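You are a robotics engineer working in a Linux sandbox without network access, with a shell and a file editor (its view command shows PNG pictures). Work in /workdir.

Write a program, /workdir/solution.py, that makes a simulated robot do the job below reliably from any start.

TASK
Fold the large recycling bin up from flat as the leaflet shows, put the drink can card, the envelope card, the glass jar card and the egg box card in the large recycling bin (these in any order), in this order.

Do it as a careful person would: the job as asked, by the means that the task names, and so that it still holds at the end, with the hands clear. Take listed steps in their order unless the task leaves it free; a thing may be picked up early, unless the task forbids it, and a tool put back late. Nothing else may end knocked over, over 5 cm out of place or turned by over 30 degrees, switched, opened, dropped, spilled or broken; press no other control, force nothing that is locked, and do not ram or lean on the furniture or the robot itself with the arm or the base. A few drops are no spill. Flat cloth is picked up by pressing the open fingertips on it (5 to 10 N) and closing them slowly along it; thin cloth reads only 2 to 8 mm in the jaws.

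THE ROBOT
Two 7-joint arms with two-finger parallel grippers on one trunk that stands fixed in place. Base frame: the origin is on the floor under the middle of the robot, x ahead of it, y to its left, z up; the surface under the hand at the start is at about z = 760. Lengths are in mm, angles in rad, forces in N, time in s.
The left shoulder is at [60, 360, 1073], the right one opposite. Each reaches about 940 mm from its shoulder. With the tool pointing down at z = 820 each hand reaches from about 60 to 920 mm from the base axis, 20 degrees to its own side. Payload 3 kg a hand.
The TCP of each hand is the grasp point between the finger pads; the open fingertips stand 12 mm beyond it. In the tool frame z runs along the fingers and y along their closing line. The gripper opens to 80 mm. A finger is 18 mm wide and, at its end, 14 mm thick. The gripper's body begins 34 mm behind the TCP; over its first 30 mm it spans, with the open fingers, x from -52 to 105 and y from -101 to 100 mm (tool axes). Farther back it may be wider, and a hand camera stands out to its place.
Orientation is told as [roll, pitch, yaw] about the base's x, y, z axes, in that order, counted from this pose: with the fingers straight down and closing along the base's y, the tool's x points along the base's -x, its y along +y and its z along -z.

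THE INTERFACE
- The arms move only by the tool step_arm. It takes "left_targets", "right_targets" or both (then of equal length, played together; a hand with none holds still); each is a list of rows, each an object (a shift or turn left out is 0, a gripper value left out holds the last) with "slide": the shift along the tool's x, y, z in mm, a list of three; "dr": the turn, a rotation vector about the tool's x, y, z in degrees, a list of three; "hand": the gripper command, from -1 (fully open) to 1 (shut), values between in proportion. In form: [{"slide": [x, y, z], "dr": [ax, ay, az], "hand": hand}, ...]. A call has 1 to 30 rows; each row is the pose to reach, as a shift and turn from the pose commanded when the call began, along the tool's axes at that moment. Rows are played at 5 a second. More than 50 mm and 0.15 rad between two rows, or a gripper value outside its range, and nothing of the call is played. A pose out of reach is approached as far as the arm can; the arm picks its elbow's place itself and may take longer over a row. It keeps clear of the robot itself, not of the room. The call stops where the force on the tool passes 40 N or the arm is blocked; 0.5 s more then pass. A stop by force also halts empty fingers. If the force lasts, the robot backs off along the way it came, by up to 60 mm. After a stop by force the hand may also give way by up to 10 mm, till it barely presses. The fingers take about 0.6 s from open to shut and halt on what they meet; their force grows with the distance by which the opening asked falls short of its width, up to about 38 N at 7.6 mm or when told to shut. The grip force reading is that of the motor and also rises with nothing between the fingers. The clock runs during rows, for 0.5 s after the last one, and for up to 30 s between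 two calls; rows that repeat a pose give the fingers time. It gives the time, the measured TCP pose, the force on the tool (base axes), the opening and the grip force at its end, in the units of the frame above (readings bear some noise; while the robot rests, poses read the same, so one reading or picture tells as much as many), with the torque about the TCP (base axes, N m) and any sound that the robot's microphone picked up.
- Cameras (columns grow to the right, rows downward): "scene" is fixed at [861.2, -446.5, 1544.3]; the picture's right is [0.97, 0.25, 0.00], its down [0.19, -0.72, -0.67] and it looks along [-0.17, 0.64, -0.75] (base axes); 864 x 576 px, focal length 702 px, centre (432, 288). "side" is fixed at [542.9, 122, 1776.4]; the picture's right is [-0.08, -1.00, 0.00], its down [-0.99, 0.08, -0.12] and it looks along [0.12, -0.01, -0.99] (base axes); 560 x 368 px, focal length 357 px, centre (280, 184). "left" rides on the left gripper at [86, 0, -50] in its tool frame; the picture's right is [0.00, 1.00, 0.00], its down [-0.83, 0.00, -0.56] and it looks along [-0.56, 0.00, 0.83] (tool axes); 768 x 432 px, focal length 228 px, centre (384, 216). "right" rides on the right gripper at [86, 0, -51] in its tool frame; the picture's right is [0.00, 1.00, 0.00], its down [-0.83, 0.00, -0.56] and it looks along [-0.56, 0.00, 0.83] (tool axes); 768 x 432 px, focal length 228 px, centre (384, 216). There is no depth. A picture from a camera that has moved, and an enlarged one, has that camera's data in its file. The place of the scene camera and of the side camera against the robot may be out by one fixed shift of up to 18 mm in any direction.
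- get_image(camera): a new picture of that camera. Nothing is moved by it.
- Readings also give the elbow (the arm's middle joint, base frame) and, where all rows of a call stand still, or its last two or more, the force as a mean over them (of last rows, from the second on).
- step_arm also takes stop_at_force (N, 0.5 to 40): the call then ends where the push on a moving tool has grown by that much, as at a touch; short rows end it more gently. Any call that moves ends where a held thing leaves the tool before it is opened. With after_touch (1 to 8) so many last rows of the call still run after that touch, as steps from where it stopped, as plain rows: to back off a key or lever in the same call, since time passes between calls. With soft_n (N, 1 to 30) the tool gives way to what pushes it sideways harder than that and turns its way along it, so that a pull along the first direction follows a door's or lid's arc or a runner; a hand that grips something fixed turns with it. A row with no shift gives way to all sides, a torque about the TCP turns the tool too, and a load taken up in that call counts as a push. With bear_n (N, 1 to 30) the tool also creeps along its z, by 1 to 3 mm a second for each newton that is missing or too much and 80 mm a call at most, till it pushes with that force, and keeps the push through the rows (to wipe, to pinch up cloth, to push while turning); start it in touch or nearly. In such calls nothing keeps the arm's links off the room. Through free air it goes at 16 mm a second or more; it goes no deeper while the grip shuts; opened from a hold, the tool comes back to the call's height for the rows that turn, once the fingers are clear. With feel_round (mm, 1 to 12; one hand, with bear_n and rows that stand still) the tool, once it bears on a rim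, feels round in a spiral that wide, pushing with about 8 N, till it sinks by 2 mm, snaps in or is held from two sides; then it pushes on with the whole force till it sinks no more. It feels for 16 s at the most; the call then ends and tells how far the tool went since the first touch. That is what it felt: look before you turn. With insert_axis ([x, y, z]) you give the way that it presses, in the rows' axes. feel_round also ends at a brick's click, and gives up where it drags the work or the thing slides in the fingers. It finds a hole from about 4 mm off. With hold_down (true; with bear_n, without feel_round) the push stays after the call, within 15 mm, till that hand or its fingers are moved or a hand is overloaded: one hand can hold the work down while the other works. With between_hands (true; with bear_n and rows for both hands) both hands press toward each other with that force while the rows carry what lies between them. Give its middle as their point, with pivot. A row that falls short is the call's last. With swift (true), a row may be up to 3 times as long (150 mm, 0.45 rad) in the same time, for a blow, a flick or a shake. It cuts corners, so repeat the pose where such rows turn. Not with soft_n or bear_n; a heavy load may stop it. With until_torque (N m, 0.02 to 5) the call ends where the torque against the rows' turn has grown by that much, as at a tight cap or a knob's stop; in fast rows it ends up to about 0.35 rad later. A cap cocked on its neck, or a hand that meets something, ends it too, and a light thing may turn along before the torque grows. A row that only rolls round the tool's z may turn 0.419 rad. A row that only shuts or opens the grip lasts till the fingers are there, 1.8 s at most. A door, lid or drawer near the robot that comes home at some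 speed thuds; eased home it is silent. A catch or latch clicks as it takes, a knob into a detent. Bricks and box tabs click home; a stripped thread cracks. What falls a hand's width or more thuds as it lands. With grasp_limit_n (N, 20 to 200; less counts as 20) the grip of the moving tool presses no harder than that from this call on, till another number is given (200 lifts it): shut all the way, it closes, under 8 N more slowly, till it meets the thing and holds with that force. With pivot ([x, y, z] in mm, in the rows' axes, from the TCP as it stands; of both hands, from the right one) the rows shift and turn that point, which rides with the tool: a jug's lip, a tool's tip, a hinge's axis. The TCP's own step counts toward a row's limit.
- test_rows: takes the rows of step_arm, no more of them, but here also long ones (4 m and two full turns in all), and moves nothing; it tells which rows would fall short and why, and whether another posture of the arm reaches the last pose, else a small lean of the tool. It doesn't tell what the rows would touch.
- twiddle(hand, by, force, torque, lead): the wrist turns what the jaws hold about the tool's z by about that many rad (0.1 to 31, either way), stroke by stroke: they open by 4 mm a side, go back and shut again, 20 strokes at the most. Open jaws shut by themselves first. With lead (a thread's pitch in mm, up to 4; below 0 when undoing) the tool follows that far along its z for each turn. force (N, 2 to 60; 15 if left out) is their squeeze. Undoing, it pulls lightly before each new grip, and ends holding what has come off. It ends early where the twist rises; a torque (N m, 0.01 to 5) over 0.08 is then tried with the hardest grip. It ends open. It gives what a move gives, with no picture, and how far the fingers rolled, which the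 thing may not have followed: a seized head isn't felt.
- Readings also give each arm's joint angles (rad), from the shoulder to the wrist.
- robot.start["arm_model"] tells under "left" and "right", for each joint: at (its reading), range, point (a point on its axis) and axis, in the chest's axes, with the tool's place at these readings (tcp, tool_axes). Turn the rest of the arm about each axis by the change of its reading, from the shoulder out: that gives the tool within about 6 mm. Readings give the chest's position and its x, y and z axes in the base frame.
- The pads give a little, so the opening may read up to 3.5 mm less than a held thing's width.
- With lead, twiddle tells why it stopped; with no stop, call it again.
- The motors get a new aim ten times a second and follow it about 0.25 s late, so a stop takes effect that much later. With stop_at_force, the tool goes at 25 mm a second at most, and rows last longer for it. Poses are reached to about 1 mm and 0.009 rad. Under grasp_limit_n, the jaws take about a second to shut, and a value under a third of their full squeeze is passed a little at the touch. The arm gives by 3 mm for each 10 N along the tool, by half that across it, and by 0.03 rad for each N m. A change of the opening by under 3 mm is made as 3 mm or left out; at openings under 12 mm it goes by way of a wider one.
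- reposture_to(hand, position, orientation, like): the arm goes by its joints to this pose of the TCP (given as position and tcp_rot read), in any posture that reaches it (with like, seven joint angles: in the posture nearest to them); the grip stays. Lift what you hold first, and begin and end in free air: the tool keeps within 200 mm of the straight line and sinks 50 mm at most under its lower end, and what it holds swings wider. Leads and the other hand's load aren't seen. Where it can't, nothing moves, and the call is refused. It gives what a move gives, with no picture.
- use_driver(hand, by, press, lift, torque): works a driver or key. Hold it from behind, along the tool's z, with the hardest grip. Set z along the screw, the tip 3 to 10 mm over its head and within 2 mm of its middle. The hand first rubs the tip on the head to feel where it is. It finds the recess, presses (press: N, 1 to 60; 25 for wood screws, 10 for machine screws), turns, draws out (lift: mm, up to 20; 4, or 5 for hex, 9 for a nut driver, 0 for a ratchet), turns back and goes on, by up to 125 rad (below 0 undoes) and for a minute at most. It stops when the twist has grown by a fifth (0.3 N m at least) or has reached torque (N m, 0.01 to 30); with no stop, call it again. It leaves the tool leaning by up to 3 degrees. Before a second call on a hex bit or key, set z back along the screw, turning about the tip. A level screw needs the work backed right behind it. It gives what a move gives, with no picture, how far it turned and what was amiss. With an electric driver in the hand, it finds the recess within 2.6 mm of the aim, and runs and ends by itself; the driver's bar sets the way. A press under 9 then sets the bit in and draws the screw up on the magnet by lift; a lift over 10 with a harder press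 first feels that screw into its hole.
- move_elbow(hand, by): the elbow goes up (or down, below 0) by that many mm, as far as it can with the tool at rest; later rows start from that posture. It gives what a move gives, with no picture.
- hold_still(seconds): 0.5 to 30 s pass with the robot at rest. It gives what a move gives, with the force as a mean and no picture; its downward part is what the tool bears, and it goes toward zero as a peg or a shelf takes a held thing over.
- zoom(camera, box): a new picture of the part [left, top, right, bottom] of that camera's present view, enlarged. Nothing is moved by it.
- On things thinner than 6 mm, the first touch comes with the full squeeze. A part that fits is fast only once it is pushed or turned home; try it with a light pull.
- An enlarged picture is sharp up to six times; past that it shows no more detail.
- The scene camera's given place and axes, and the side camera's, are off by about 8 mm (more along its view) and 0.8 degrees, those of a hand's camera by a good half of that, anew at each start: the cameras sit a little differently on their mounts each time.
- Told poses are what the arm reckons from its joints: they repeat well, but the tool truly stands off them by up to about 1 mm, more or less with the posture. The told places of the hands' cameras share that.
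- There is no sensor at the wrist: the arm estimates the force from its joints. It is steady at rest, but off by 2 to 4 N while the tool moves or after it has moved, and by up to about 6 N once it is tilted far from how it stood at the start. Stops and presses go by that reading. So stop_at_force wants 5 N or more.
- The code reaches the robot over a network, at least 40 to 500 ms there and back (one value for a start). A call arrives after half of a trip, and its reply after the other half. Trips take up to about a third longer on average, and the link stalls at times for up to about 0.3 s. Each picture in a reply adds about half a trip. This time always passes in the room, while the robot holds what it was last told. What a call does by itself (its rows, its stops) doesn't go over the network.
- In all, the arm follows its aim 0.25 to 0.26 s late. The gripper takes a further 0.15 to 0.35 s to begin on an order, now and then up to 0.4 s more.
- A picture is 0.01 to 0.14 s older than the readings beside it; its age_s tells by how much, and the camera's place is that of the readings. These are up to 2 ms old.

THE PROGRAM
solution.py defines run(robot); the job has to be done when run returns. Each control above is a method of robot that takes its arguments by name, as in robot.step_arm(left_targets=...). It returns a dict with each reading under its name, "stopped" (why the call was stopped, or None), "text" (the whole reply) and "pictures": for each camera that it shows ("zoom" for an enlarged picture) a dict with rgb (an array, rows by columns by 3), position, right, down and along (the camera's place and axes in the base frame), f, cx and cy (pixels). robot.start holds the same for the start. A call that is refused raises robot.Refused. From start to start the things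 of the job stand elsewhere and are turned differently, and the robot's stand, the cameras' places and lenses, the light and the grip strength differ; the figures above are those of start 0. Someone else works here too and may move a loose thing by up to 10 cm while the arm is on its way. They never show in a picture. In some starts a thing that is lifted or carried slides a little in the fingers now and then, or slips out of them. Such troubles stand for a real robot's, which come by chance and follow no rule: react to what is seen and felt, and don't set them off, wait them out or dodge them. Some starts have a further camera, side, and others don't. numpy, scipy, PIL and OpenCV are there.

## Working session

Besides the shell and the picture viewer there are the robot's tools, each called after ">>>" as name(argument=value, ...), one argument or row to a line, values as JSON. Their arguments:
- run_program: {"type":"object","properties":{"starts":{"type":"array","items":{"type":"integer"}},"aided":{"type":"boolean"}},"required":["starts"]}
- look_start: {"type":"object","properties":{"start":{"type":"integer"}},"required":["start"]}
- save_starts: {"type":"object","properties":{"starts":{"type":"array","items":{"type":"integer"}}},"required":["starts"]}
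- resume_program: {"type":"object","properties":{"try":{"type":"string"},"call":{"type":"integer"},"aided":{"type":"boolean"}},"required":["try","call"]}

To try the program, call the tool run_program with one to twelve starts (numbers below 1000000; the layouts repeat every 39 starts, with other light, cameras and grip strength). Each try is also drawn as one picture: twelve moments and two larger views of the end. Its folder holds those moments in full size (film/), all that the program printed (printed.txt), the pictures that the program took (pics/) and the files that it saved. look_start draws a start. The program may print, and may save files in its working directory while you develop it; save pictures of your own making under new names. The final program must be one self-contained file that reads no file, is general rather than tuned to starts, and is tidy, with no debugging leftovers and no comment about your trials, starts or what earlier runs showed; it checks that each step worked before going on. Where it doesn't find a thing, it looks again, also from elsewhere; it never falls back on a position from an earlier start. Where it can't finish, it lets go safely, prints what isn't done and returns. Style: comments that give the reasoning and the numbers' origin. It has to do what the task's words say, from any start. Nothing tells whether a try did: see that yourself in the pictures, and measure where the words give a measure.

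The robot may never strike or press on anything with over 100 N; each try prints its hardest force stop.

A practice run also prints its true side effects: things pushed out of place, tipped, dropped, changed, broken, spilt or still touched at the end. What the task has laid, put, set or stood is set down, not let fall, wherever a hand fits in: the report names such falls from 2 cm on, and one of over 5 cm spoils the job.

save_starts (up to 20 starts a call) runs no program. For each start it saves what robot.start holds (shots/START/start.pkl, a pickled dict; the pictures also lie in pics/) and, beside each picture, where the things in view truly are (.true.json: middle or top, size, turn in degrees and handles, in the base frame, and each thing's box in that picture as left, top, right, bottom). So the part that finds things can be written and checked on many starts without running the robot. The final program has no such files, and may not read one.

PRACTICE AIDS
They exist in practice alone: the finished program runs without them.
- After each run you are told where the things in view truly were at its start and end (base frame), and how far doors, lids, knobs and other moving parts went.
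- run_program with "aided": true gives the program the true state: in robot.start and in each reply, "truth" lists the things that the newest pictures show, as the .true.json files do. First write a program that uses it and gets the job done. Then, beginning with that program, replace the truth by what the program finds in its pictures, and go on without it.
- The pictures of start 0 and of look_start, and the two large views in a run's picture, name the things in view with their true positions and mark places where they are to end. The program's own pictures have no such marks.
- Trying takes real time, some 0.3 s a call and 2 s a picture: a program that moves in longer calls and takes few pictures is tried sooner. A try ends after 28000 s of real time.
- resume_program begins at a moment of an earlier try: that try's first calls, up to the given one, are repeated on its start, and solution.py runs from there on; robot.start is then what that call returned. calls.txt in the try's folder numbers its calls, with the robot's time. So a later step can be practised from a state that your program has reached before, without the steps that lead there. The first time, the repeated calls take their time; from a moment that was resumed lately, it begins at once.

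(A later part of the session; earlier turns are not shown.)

View /workdir/dev/t.png

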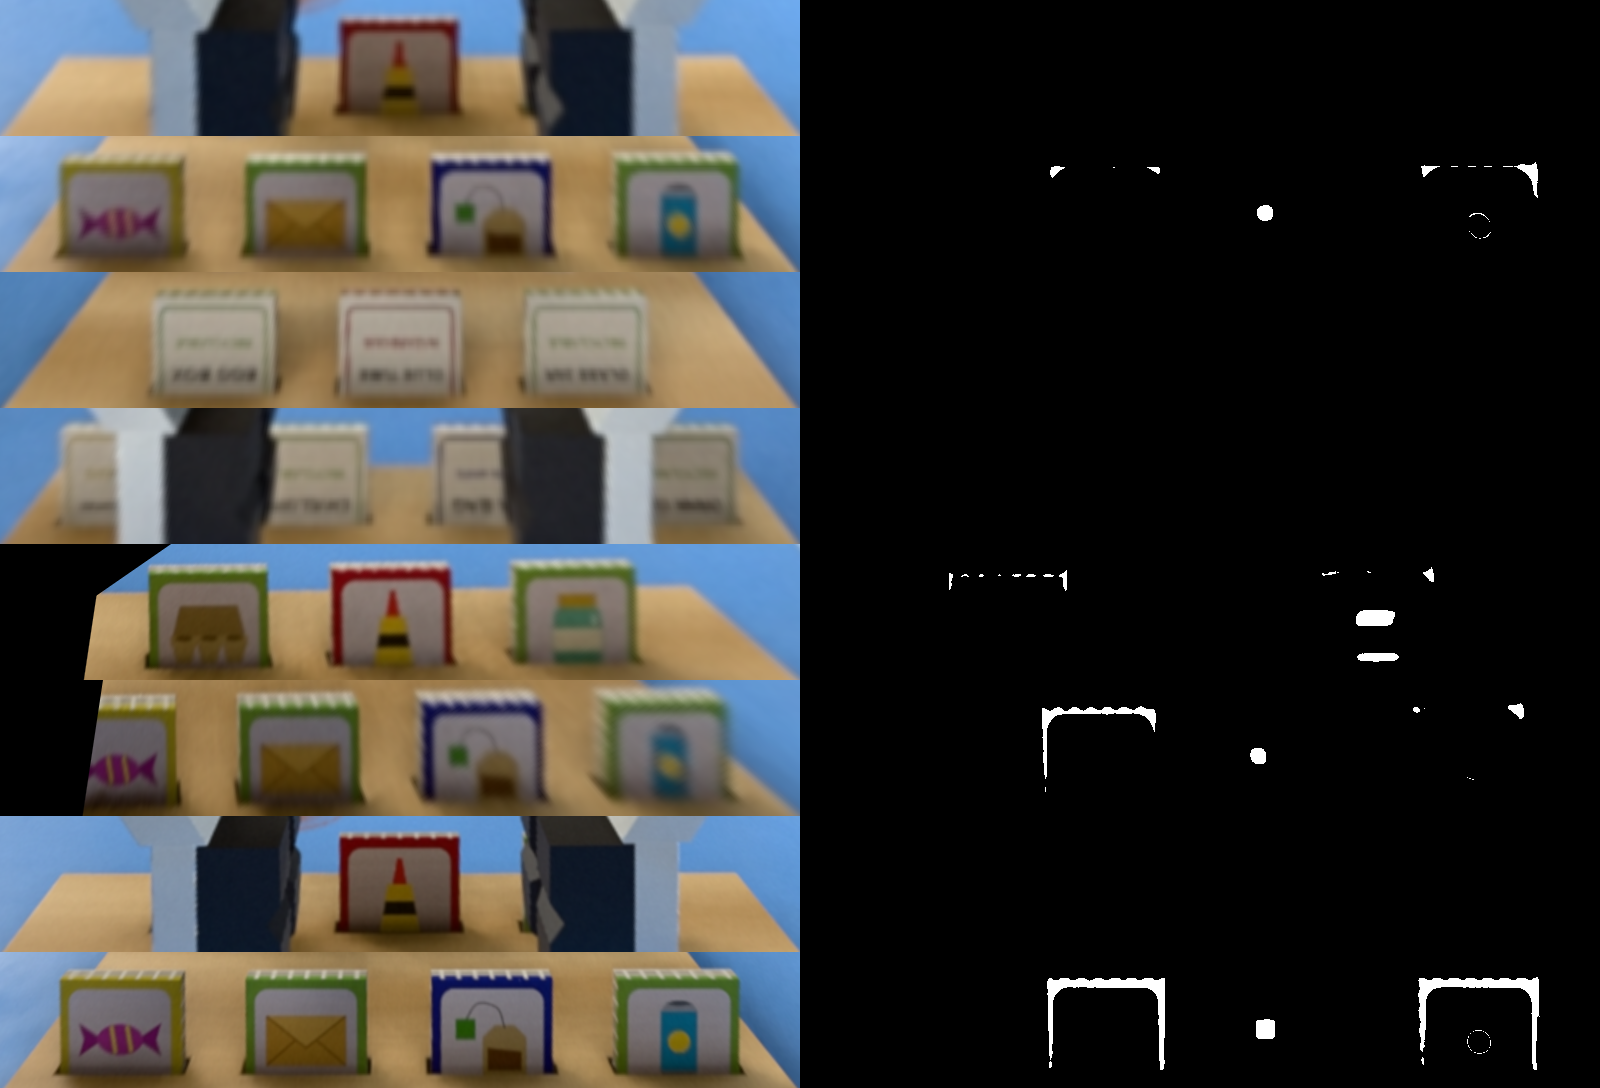

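```bash
cd /workdir; ls; ls src dev; cat src/a_base.py; cat src/b_vision.py
```

```text
__pycache__
dev
pics
runs
shots
solution.py
src
start0
dev:
dbg.py
e1.py
e10.py
e11.py
e12.py
e13.py
e14.py
e15.py
e16.py
e17.py
e18.py
e19.py
e2.py
e20.py
e21.py
e22.py
e23.py
e24.py
e25.py
e26.py
e27.py
e3.py
e4.py
e5.py
e6.py
e7.py
e8.py
e9.py
geom.py
last.sh
lasts.sh
lay.json
lay.py
leaf.png
left0.png
left1.png
left2.png
lib.py
mk.sh
pic.py
right0.png
right1.png
right2.png
scene0.png
scene1.png
scene2.png
sheet.py
side0.png
side1.png
side2.png
summ.py
t.png
t1.py
top0.png
top1.png
topdown.py
v.py
zs.py

src:
a_base.py
b_vision.py
c_hand.py
d_place.py
"""Fold the large recycling bin up from its flat blank, then put the four named cards in it.

Lengths are in mm, angles in degrees, forces in N. The bin's frame has u along the floor (the
end at +u is the one being folded), v across it (+v faces the robot) and z up from the table.
"""
import math

import cv2
import numpy as np
from scipy.optimize import least_squares
from scipy.spatial.transform import Rotation

TABLE = 760.0
UP = np.array([0.0, 0.0, 1.0])
AHEAD = np.array([1.0, 0.0, 0.0])
LEFT = np.array([0.0, 1.0, 0.0])

# The gripper, from the robot's description.
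TIP = 12.0                      # the fingertips stand this far beyond the TCP
FINGER = 14.0                   # a finger's thickness at its end
OPEN = 80.0

# The blank, measured in rectified pictures: distances of its creases and edges from the middle.
SHEET = 2.0
WALL_HINGE, WALL_EDGE = 51.0, 107.4                             # long walls, along v
EAR_HINGE = 73.4                                                # their ears, along u
END_HINGE, TOP_HINGE, INNER_HINGE, END_EDGE = 75.8, 132.7, 137.5, 192.8   # end flaps, along u


class Trouble(Exception):
    """A step has failed for good."""


# ---------------------------------------------------------------------------------- geometry

def cos(angle):
    return math.cos(math.radians(angle))


def sin(angle):
    return math.sin(math.radians(angle))


def ramp(x, start, end):
    """0 up to start, 1 from end on, linear in between."""
    return min(1.0, max(0.0, (x - start) / (end - start)))


def steps(start, end, most):
    """Even steps of at most `most` that leave start and arrive at end."""
    return np.linspace(start, end, max(1, math.ceil(abs(end - start) / most)) + 1)[1:]


def wrap(angle, period=360.0):
    return (angle + period / 2) % period - period / 2


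def turned(axis, angle):
    """The matrix of a turn about an axis."""
    axis = np.asarray(axis, float)
    return Rotation.from_rotvec(axis / np.linalg.norm(axis) * math.radians(angle)).as_matrix()


def pointing_down(camera_side, lean_toward=None, lean=0.0):
    """Tool axes: fingers down, the camera on the given side, the hand's top leaning if asked."""
    axes = np.column_stack([camera_side, np.cross(-UP, camera_side), -UP])
    return turned(np.cross(UP, lean_toward), lean) @ axes if lean else axes


class Frame:
    """A place on the table with its axes u and v."""

    def __init__(self, x, y, yaw):
        self.origin = np.array([x, y, TABLE])
        self.axes = turned(UP, yaw)
        self.u, self.v = self.axes[:, 0], self.axes[:, 1]

    def at(self, u, v, z=0.0):
        return self.origin + self.axes @ np.array([u, v, z], float)

    def local(self, point):
        return (point - self.origin) @ self.axes


# ------------------------------------------------------------------------------------ vision
# Colours are told by ratios, which shade and exposure leave alone. Red/green and blue/green are
# about 0.55 and 0.68 on the bin, 0.66 and 1.38 on the table, 1.25 and 0.68 on the wooden holder;
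# the cameras' colour casts move them by up to 0.1.

def is_green(rgb):
    red, green, blue = np.moveaxis(rgb, -1, 0)
    return (red < 0.8 * green) & (blue < 0.92 * green) & (green > 12)


def is_blue(rgb):
    red, green, blue = np.moveaxis(rgb, -1, 0)
    return (red < 0.88 * green) & (blue > 1.15 * green) & (blue > 40)


def is_wood(rgb):
    red, green, blue = np.moveaxis(rgb, -1, 0)
    return (red > 1.07 * green) & (red < 1.6 * green) & (blue < 0.88 * green) & (red > 25)


class View:
    """A picture with its camera. `mount` is that camera's own error: a shift, then a turn."""

    def __init__(self, picture, mount):
        self.rgb = cv2.GaussianBlur(np.asarray(picture["rgb"], np.float32), (0, 0), 0.6)
        self.position = np.array(picture["position"], float)
        self.axes = np.array([picture["right"], picture["down"], picture["along"]], float)
        self.focal = picture["f"]
        self.centre = np.array([picture["cx"], picture["cy"]]) - 0.5
        self.mount = mount

    def project(self, points):
        local = (points - self.position) @ self.axes.T - self.mount[:3]
        local = local @ Rotation.from_rotvec(self.mount[3:], degrees=True).as_matrix()
        return self.centre + self.focal * local[..., :2] / np.maximum(local[..., 2:], 10.0)

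    def sample(self, pixels, image=None):
        """The picture (or an image of its size) at a 2-d array of pixels; zero outside it."""
        pixels = pixels.astype(np.float32)
        image = self.rgb if image is None else image
        return cv2.remap(image, pixels[..., 0], pixels[..., 1], cv2.INTER_LINEAR)


def table_grid(xs, ys, height=0.0):
    """Points over the table, with x down the rows and y along them."""
    return np.stack(np.broadcast_arrays(xs[:, None], ys[None, :], TABLE + height), -1)


class Thing:
    """A thing of convex plates and one colour, followed by its outline in the pictures.

    `state` holds its place (x, y, yaw) and the angles of its hinges, if it has any.
    """
    thickness = colour = None

    def __init__(self):
        self.state = {"x": 0.0, "y": 0.0, "yaw": 0.0}

    @property
    def frame(self):
        return Frame(self.state["x"], self.state["y"], self.state["yaw"])

    def plates(self):
        """For each plate, its corners on the lower and on the upper face, as (2, corners, 3)."""
        raise NotImplementedError

    def slab(self, outline):
        return np.array([[(u, v, z) for u, v in outline] for z in (0.0, self.thickness)])

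    def silhouette(self, view):
        mask = np.zeros(view.rgb.shape[:2], np.float32)
        for plate in self.plates().values():
            corners = np.round(view.project(plate.reshape(-1, 3)) * 16).astype(np.int32)
            cv2.fillConvexPoly(mask, cv2.convexHull(corners), 1.0, shift=4)
        return mask

    def outline(self, view):
        """Points, 3 mm apart, of the plates' edges that lie on the silhouette in this view.

        Gives their weights over all plates' corners (so that they move with the state), their
        outward normals in the picture and their plates' names.
        """
        plates = self.plates()
        total = sum(plate.size // 3 for plate in plates.values())
        weights, normals, names, first = [], [], [], 0
        for name, plate in plates.items():
            count, pixels = plate.shape[1], view.project(plate)
            for i in range(count):
                j = (i + 1) % count
                along = (pixels[:, j] - pixels[:, i]).sum(0)
                normal = np.array([along[1], -along[0]]) / (np.linalg.norm(along) + 1e-9)
                if normal @ (pixels[:, [i, j]].mean((0, 1)) - pixels.mean((0, 1))) < 0:
                    normal = -normal
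                face = first + count * np.argmax(pixels[:, [i, j]].sum(1) @ normal)
                length = np.linalg.norm(plate[0, j] - plate[0, i])
                for share in np.arange(2.5, length - 2.0, 3.0) / length:
                    weights.append(np.zeros(total))
                    weights[-1][[face + i, face + j]] = 1 - share, share
                    normals.append(normal)
                    names.append(name)
            first += 2 * count
        weights, normals = np.array(weights), np.array(normals)
        pixels = view.project(weights @ self.corners())
        beyond = pixels[:, None] + normals[:, None] * np.array([2.0, 4.0])[:, None]
        keep = view.sample(beyond, self.silhouette(view)).max(1) < 0.5
        keep &= ((pixels > 4) & (pixels < np.array(view.rgb.shape[1::-1]) - 5)).all(1)
        return weights[keep], normals[keep], np.array(names)[keep]

    def corners(self):
        return np.vstack([plate.reshape(-1, 3) for plate in self.plates().values()])

    def edge_offsets(self, view, pixels, normals, reach):
        """How far along each normal the thing's colour ends (pixels); nan where it doesn't."""
        offsets = np.arange(-reach - 2.5, reach + 2.6, 0.5)
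        strips = view.sample(pixels[:, None] + normals[:, None] * offsets[:, None])
        own = self.colour(strips)
        contrast = np.linalg.norm(strips[:, 6:-2] - strips[:, 2:-6], axis=-1)
        score = contrast * (own[:, :-8] & ~own[:, 8:]) / (1 + (offsets[4:-4] / reach) ** 2)
        best = np.clip(score.argmax(1), 1, score.shape[1] - 2)
        before, peak, after = (contrast[np.arange(len(best)), best + k] for k in (-1, 0, 1))
        vertex = np.clip((after - before) / np.maximum(2 * (2 * peak - before - after), 1e-3), -1, 1)
        return np.where(score.max(1) > 6, offsets[4:-4][best] + 0.5 * vertex, np.nan)

    def agreement(self, view, plate=""):
        """The share of the outline (of the plates named so) that the picture bears out."""
        weights, normals, names = self.outline(view)
        mine = np.char.startswith(names, plate) if len(names) else []
        if np.sum(mine) < 6:
            return 0.0
        pixels = view.project(weights[mine] @ self.corners())
        return float(np.mean(np.abs(self.edge_offsets(view, pixels, normals[mine], 3)) < 1.6))

    def fit(self, views, hinges=(), mounts=(), reaches=(12, 6, 3, 2)):
        """Move the thing, the named hinges and the given mounts till the outlines agree."""
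        keys = ["x", "y", "yaw", *hinges]
        start = np.concatenate([[self.state[key] for key in keys], *mounts])
        # Weak pulls keep what the pictures don't show in place; mounts are off by 4 mm and 0.5 deg.
        rest = np.concatenate([start[:len(keys)], np.zeros(6 * len(mounts))])
        spread = np.array([10.0] * len(keys) + ([4.0] * 3 + [0.5] * 3) * len(mounts))

        def take(values):
            self.state.update(zip(keys, map(float, values)))
            for i, mount in enumerate(mounts):
                mount[:] = values[len(keys) + 6 * i:][:6]

        def misfit(values):
            take(values)
            corners = self.corners()
            return np.concatenate([(values - rest) / spread] + [
                ((view.project(weights @ corners) - found) * normals).sum(1)
                for view, weights, normals, found in edges])

        for reach in reaches:
            edges = []
            for view in views:
                weights, normals, _ = self.outline(view)
                if len(weights):
                    pixels = view.project(weights @ self.corners())
                    offsets = self.edge_offsets(view, pixels, normals, reach)
                    ok = ~np.isnan(offsets)
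                    edges.append((view, weights[ok], normals[ok], (pixels + normals * offsets[:, None])[ok]))
            start = least_squares(misfit, start, loss="cauchy", f_scale=reach / 4, max_nfev=12).x
            take(start)
        return min(self.agreement(view) for view in views)

    def search(self, views, xs, ys, yaws):
        """Put the thing where its colour best fills its footprint and ends at the rim."""
        cell = xs[1] - xs[0]
        shown = np.zeros((len(xs), len(ys)), np.float32)
        for view in views:      # a part hidden in one view counts if another shows it
            pixels = view.project(table_grid(xs, ys, self.thickness))
            shown = np.maximum(shown, self.colour(view.sample(pixels)))
        self.state.update(x=0.0, y=0.0, yaw=0.0)
        footprints = [plate.reshape(-1, 3)[:, :2] for plate in self.plates().values()]
        half = int(max(np.linalg.norm(plate, axis=1).max() for plate in footprints) / cell) + 6
        best = -1.0
        for yaw in yaws:
            inside = np.zeros((2 * half + 1,) * 2, np.uint8)
            for plate in footprints:
                cells = (plate @ turned(UP, yaw)[:2, :2].T)[:, ::-1] / cell + half
                cv2.fillConvexPoly(inside, cv2.convexHull(np.round(cells).astype(np.int32)), 1)
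            rim = cv2.dilate(inside, np.ones((9, 9), np.uint8)) - inside
            kernel = (inside / inside.sum() - rim / rim.sum()).astype(np.float32)
            score = cv2.filter2D(shown, -1, kernel, borderType=cv2.BORDER_CONSTANT)
            row, column = np.unravel_index(score.argmax(), score.shape)
            if score[row, column] > best:
                best = float(score[row, column])
                place = dict(x=float(xs[row]), y=float(ys[column]), yaw=float(yaw))
        self.state.update(place)
        return best


def sign_name(*signs):
    return "".join("+" if sign > 0 else "-" for sign in signs)


class Bin(Thing):
    """The blank. Hinges are named by their signs along u and v: 'wall+', 'ear+-', 'inner-'."""
    thickness, colour = SHEET, staticmethod(is_green)
    FLOOR = [(END_HINGE, WALL_HINGE), (-END_HINGE, WALL_HINGE), (-END_HINGE, -WALL_HINGE), (END_HINGE, -WALL_HINGE)]
    WALL = [(EAR_HINGE, WALL_HINGE), (EAR_HINGE, WALL_EDGE), (-EAR_HINGE, WALL_EDGE), (-EAR_HINGE, WALL_HINGE)]
    EAR = [(EAR_HINGE, 52.5), (117.0, 52.5), (120.0, 56.0), (120.0, 89.7), (95.5, 104.5), (EAR_HINGE, 105.5)]
    END = {"outer": (END_HINGE, 51.5, TOP_HINGE, 51.5),     # from u, half width, to u, half width
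           "top": (TOP_HINGE, 48.4, INNER_HINGE, 48.4),
           "inner": (INNER_HINGE, 48.4, END_EDGE, 45.3)}

    def __init__(self):
        super().__init__()
        for s in "+-":
            self.state.update({part + s: 0.0 for part in ("wall", "ear+", "ear-", *self.END)})

    def plates(self):
        def fold(points, name, axis, through):
            through = np.array([*through, SHEET / 2])
            return (points - through) @ turned(axis, self.state[name]).T + through

        plates = {"floor": self.slab(self.FLOOR)}
        for s in (1, -1):
            wall = "wall" + sign_name(s)
            plates[wall] = fold(self.slab(self.WALL) * (1, s, 1), wall, (s, 0, 0), (0, s * WALL_HINGE))
            for e in (1, -1):
                ear = "ear" + sign_name(e, s)
                points = fold(self.slab(self.EAR) * (e, s, 1), ear, (0, -e, 0), (e * EAR_HINGE, 0))
                plates[ear] = fold(points, wall, (s, 0, 0), (0, s * WALL_HINGE))
            chain = []
            for part, (u0, half0, u1, half1) in self.END.items():
                chain.insert(0, (part + sign_name(s), (0, -s, 0), (s * u0, 0)))
                points = self.slab([(u0, half0), (u1, half1), (u1, -half1), (u0, -half0)]) * (s, 1, 1)
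                for hinge in chain:
                    points = fold(points, *hinge)
                plates[part + sign_name(s)] = points
        frame = self.frame
        return {name: frame.origin + points @ frame.axes.T for name, points in plates.items()}


class Holder(Thing):
    """The wooden block in which the cards stand."""
    thickness, colour = 18.0, staticmethod(is_wood)

    def plates(self):
        frame = self.frame
        return {"block": frame.origin + self.slab([(95, 50), (-95, 50), (-95, -50), (95, -50)]) @ frame.axes.T}
```

```bash
cd /workdir; cat src/c_hand.py; cat src/d_place.py
```

```text
# ------------------------------------------------------------------------------------- hands

class Hand:
    """One arm, moved by poses in the base frame: (position, tool axes, opening or None)."""

    def __init__(self, robot, name, readings):
        self.robot, self.name = robot, name
        self.readings = readings        # the newest of all readings, shared by both hands
        self.mount = np.zeros(6)
        self.clicked = False
        self.lost = False               # the robot told that a held thing left the fingers

    @property
    def position(self):
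        return np.array(self.readings[self.name + "_position"], float)

    @property
    def axes(self):
        turn = Rotation.from_euler("xyz", self.readings[self.name + "_tcp_rot"])
        return turn.as_matrix() @ pointing_down(-AHEAD)

    @property
    def width(self):
        return self.readings[self.name + "_width"]

    def note(self, reply):
        self.readings.update(reply)
        self.clicked |= "click" in str(reply.get("heard", ""))
        return reply

    def view(self):
        return View(self.robot.get_image(camera=self.name)["pictures"][self.name], self.mount)

    def wait(self, seconds):
        self.note(self.robot.hold_still(seconds=seconds))

    def row(self, position, axes, opening):
        turn = Rotation.from_matrix(self.axes.T @ axes).as_rotvec(degrees=True)
        row = {"slide": ((position - self.position) @ self.axes).tolist(), "dr": turn.tolist()}
        if opening is not None:
            row["hand"] = float(np.clip(1 - 2 * opening / OPEN, -1, 1))
        return row

    def play(self, poses, **options):
        """Go through poses, five a second. False if a force or the arm's reach ended it early."""
        poses = list(poses)
        while poses:
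            rows = [self.row(*pose) for pose in poses[:30]]
            stop = self.note(self.robot.step_arm(**{self.name + "_targets": rows}, **options))["stopped"]
            if stop and "held thing left" in stop:
                # Card that folds away under the fingers sets this off as well, so go on.
                self.lost = True
                done = max(1, int(stop.split()[3]) - 1)
                poses = self.line([poses[done]], mm=20) + poses[done + 1:] if done < len(poses) else []
                continue
            if stop or ("bear_n" not in options and np.linalg.norm(self.position - poses[len(rows) - 1][0]) > 10):
                return False
            poses = poses[30:]
        return True

    def lean_and_yaw(self, axes):
        """The tool's lean (a level rotation vector) and its yaw, unwrapped to the wrist's range."""
        axis = np.cross(-UP, axes[:, 2])
        lean = axis * math.atan2(np.linalg.norm(axis), -axes[2, 2]) / (np.linalg.norm(axis) + 1e-12)
        x, y, _ = -Rotation.from_rotvec(-lean).apply(axes[:, 0])
        middle = -62.0 if self.name == "left" else 62.0
        return np.append(np.degrees(lean), middle + wrap(math.degrees(math.atan2(y, x)) - middle))

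    def line(self, poses, mm=40.0, degrees=7.5):
        """Poses along straight lines from where the hand is through the given ones."""
        position, angles, path = self.position, self.lean_and_yaw(self.axes), []
        for goal, axes, opening in poses:
            shift, turn = goal - position, self.lean_and_yaw(axes) - angles
            for share in steps(0, 1, 1 / max(1, np.linalg.norm(shift) / mm, np.linalg.norm(turn) / degrees)):
                now = angles + turn * share
                lean = Rotation.from_rotvec(now[:3], degrees=True).as_matrix()
                path.append((position + shift * share, lean @ turned(UP, now[3]) @ pointing_down(-AHEAD), opening))
            position, angles = goal, angles + turn
        return path

    def go(self, *poses, mm=40.0, **options):
        return self.play(self.line(poses, mm), **options)

    def shifted(self, shift, opening=None):
        return self.position + shift, self.axes, opening

    def touch_down(self, depth):
        """Sink slowly till the fingertips meet something; tell whether they did."""
        return not self.go(self.shifted(-UP * depth), mm=1.5, stop_at_force=6)


# ---------------------------------------------------------------- finding and laying out

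SEARCH_X, SEARCH_Y = np.arange(250.0, 1050.0, 4.0), np.arange(-650.0, 750.0, 4.0)
PARKED = {"left": np.array([450.0, 330.0, 1040.0]), "right": np.array([450.0, -300.0, 1040.0])}


def park(hand):
    hand.go(hand.shifted(UP * max(0.0, TABLE + 140 - hand.position[2])),
            (PARKED[hand.name], pointing_down(-AHEAD), None))


def find(thing, hand):
    """Find a thing from high above, from further places if need be."""
    inward = -LEFT if hand.name == "left" else LEFT
    for shift in (0 * UP, 150 * inward, 150 * AHEAD, 150 * (AHEAD + inward), -150 * inward):
        hand.go((PARKED[hand.name] + shift, pointing_down(-AHEAD), 0))
        view = hand.view()
        if thing.search([view], SEARCH_X, SEARCH_Y, range(0, 180, 4)) > 0.6:
            thing.fit([view])
            return
    raise Trouble(f"I can't see the {type(thing).__name__.lower()}")


def calibrate(thing, hand):
    """View a thing from three sides: that tells its place and how the camera sits on the hand."""
    for _ in range(3):
        views = []
        for yaw in (-160, -80, 0) if hand.name == "left" else (160, 80, 0):
            side = turned(UP, yaw) @ -AHEAD
            hand.go((thing.frame.at(0, 0, 210) + 30 * (side - AHEAD), pointing_down(side), 0))
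            views.append(hand.view())
        hand.mount[:] = 0
        thing.fit(views[-1:], mounts=[hand.mount], reaches=(16, 8, 4))
        if thing.fit(views, mounts=[hand.mount], reaches=(16, 8, 4, 2)) > 0.55:
            return views
        hand.mount[:] = 0       # it was moved between the views
        find(thing, hand)
    raise Trouble(f"the views of the {type(thing).__name__.lower()} don't agree")


def table_edge(views, y):
    """The x of the table's near edge: the sharpest step from something else to blue."""
    xs, ys = np.arange(200.0, 750.0), np.arange(y - 300, y + 300, 4.0)
    colours = [view.sample(view.project(table_grid(xs, ys))) for view in views]
    table = np.mean([is_blue(rgb) | is_green(rgb) for rgb in colours], axis=(0, 2))
    step = np.correlate(table, np.repeat([-1.0, 1.0], 12), "valid") / 12
    if step.max() < 0.25:
        raise Trouble("I can't see the table's edge")
    return xs[step.argmax() + 12]


def locate(thing, hand, pose, hinges=()):
    """Measure a thing anew from pose(frame). If it has been moved, search round its old place."""
    for _ in range(3):
        hand.go(pose(thing.frame))
        view, before = hand.view(), dict(thing.state)
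        if thing.fit([view], hinges) > 0.6:
            return view
        # Shifted starts, the nearest first; the fit itself draws in from about 15 mm.
        tried = []
        thing.state.update(before)
        near = np.arange(-140.0, 141.0, 4.0)
        thing.search([view], before["x"] + near, before["y"] + near, before["yaw"] + np.arange(-45, 46, 5))
        if thing.fit([view], hinges, reaches=(24, 16, 8, 4, 2)) < 0.4:
            thing.state.update(before)
            hand.go(hand.shifted(UP * 80))
            thing.search([hand.view()], before["x"] + near, before["y"] + near, before["yaw"] + np.arange(-45, 46, 5))
    raise Trouble(f"I have lost sight of the {type(thing).__name__.lower()}")


def from_above(frame):
    return frame.at(0, 0, 200) - 20 * AHEAD, pointing_down(LEFT), 0


def slide_fingertip(hand, points):
    """Set the shut fingers' tip down at the first point and slide it lightly through the others."""
    # Leaning toward the robot, the hand reaches further and touches with one known edge.
    axes = pointing_down(LEFT, -AHEAD, 15)
    low_edge = axes @ (0, math.copysign(FINGER, -axes[0, 1]), TIP)
    start = points[0] - low_edge
    hand.go((start + UP * 70, axes, 0), (start + UP * 9, axes, 0))
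    if hand.touch_down(14):
        level = UP * (hand.position[2] - start[2])
        hand.go(*[(point - low_edge + level, axes, 0) for point in points[1:]], mm=8,
                bear_n=5, insert_axis=(-UP @ axes).tolist())
    hand.go(hand.shifted(UP * 60, 0))


def drag(hand, blank, shift):
    """The fingertip grips the blank no better than the table does: it follows by two thirds."""
    shift = shift * min(1.0, 150 / np.linalg.norm(shift))
    start = blank.frame.origin - shift / 4      # so that the slip stays on the floor panel
    slide_fingertip(hand, [start, start + 1.5 * shift])


def swing_pivot(frame, turn):
    """The far flap's side and end to push on for this turn, and the point the blank turns about."""
    side = -math.copysign(1, frame.v @ AHEAD)
    end = math.copysign(1, turn) * side
    return -side, end, frame.at(-78 * end, 0)


def swing(hand, blank, turn):
    """Turn the blank by pushing the side of its far flap toward the robot."""
    frame = blank.frame
    side, end, pivot = swing_pivot(frame, turn)
    touch = frame.at(155 * end, side * (47.5 + 9 * abs(frame.v @ LEFT)))    # 9: half a finger's width
    slide_fingertip(hand, [touch + 8 * side * frame.v, touch]
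                    + [pivot + turned(UP, a) @ (touch - pivot) for a in steps(0, turn, 1.8)])


def clearance(blank, holder, shift):
    """How near the blank comes to the holder on this shift."""
    corners = [plate[0] for plate in blank.plates().values()]
    rim = np.vstack([c + (np.roll(c, 1, 0) - c) * share for c in corners for share in np.arange(0, 1, 0.1)])
    return min((np.abs(holder.frame.local(rim + shift * share)[:, :2]) - (95, 50)).max(1).min()
               for share in np.linspace(0, 1, 12))


def left_of(holder):
    return holder.corners()[:, 1].max()


def lay_out(hand, blank, holder, edge):
    """Bring the blank where both hands can work on it: lengthwise in front of the robot.

    Across, it leaves room for a fingertip on the table at either long wall (115 from the middle)
    and keeps off the game board, which begins some 325 behind the edge. Along, its right flap
    and the hand on it stay clear of the holder, and the left arm still reaches the far wall.
    """
    goal = np.array([edge + 132, max(left_of(holder) + 245, 200), TABLE])
    for _ in range(14):
        frame = blank.frame
        turn = wrap(90 - blank.state["yaw"], 180)
        if abs(turn) > 4:
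            pivot = swing_pivot(frame, turn)[2]
            aim = goal - (turned(UP, turn) - np.eye(3)) @ (frame.origin - pivot)
            aim[0] = min(aim[0], edge + 150)
            aim[1] = max(aim[1], left_of(holder) + 235)
            shift = aim - frame.origin
            ready = -15 < shift[0] < 40 and -60 < shift[1] < 15
        else:
            shift = goal - frame.origin
            ready = abs(shift[0]) < 10 and -15 < shift[1] < 6
            if ready:
                blank.state["yaw"] = 90 - turn
                return
        if ready:
            swing(hand, blank, float(np.clip(turn, -50, 50)))
            blank.state["yaw"] += float(np.clip(turn, -50, 50))
        else:
            # Off the board first, so as not to sweep its loose cards aside, unless the holder bars that.
            routes = [shift * AHEAD] * int(shift[0] < -30) + [shift, LEFT * max(shift[1], 30)]
            room = min(clearance(blank, holder, 0 * UP), 15) - 2
            drag(hand, blank, next((r for r in routes if clearance(blank, holder, r) > room), routes[-1]))
        hand.go(from_above(Frame(*(hand.position[:2] + frame.origin[:2]) / 2, 0)))
        view = hand.view()
        if blank.search([view], SEARCH_X, SEARCH_Y, range(0, 180, 4)) < 0.6 or blank.fit([view]) < 0.5:
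            find(blank, hand)
    raise Trouble("the blank won't go where I can fold it")
```

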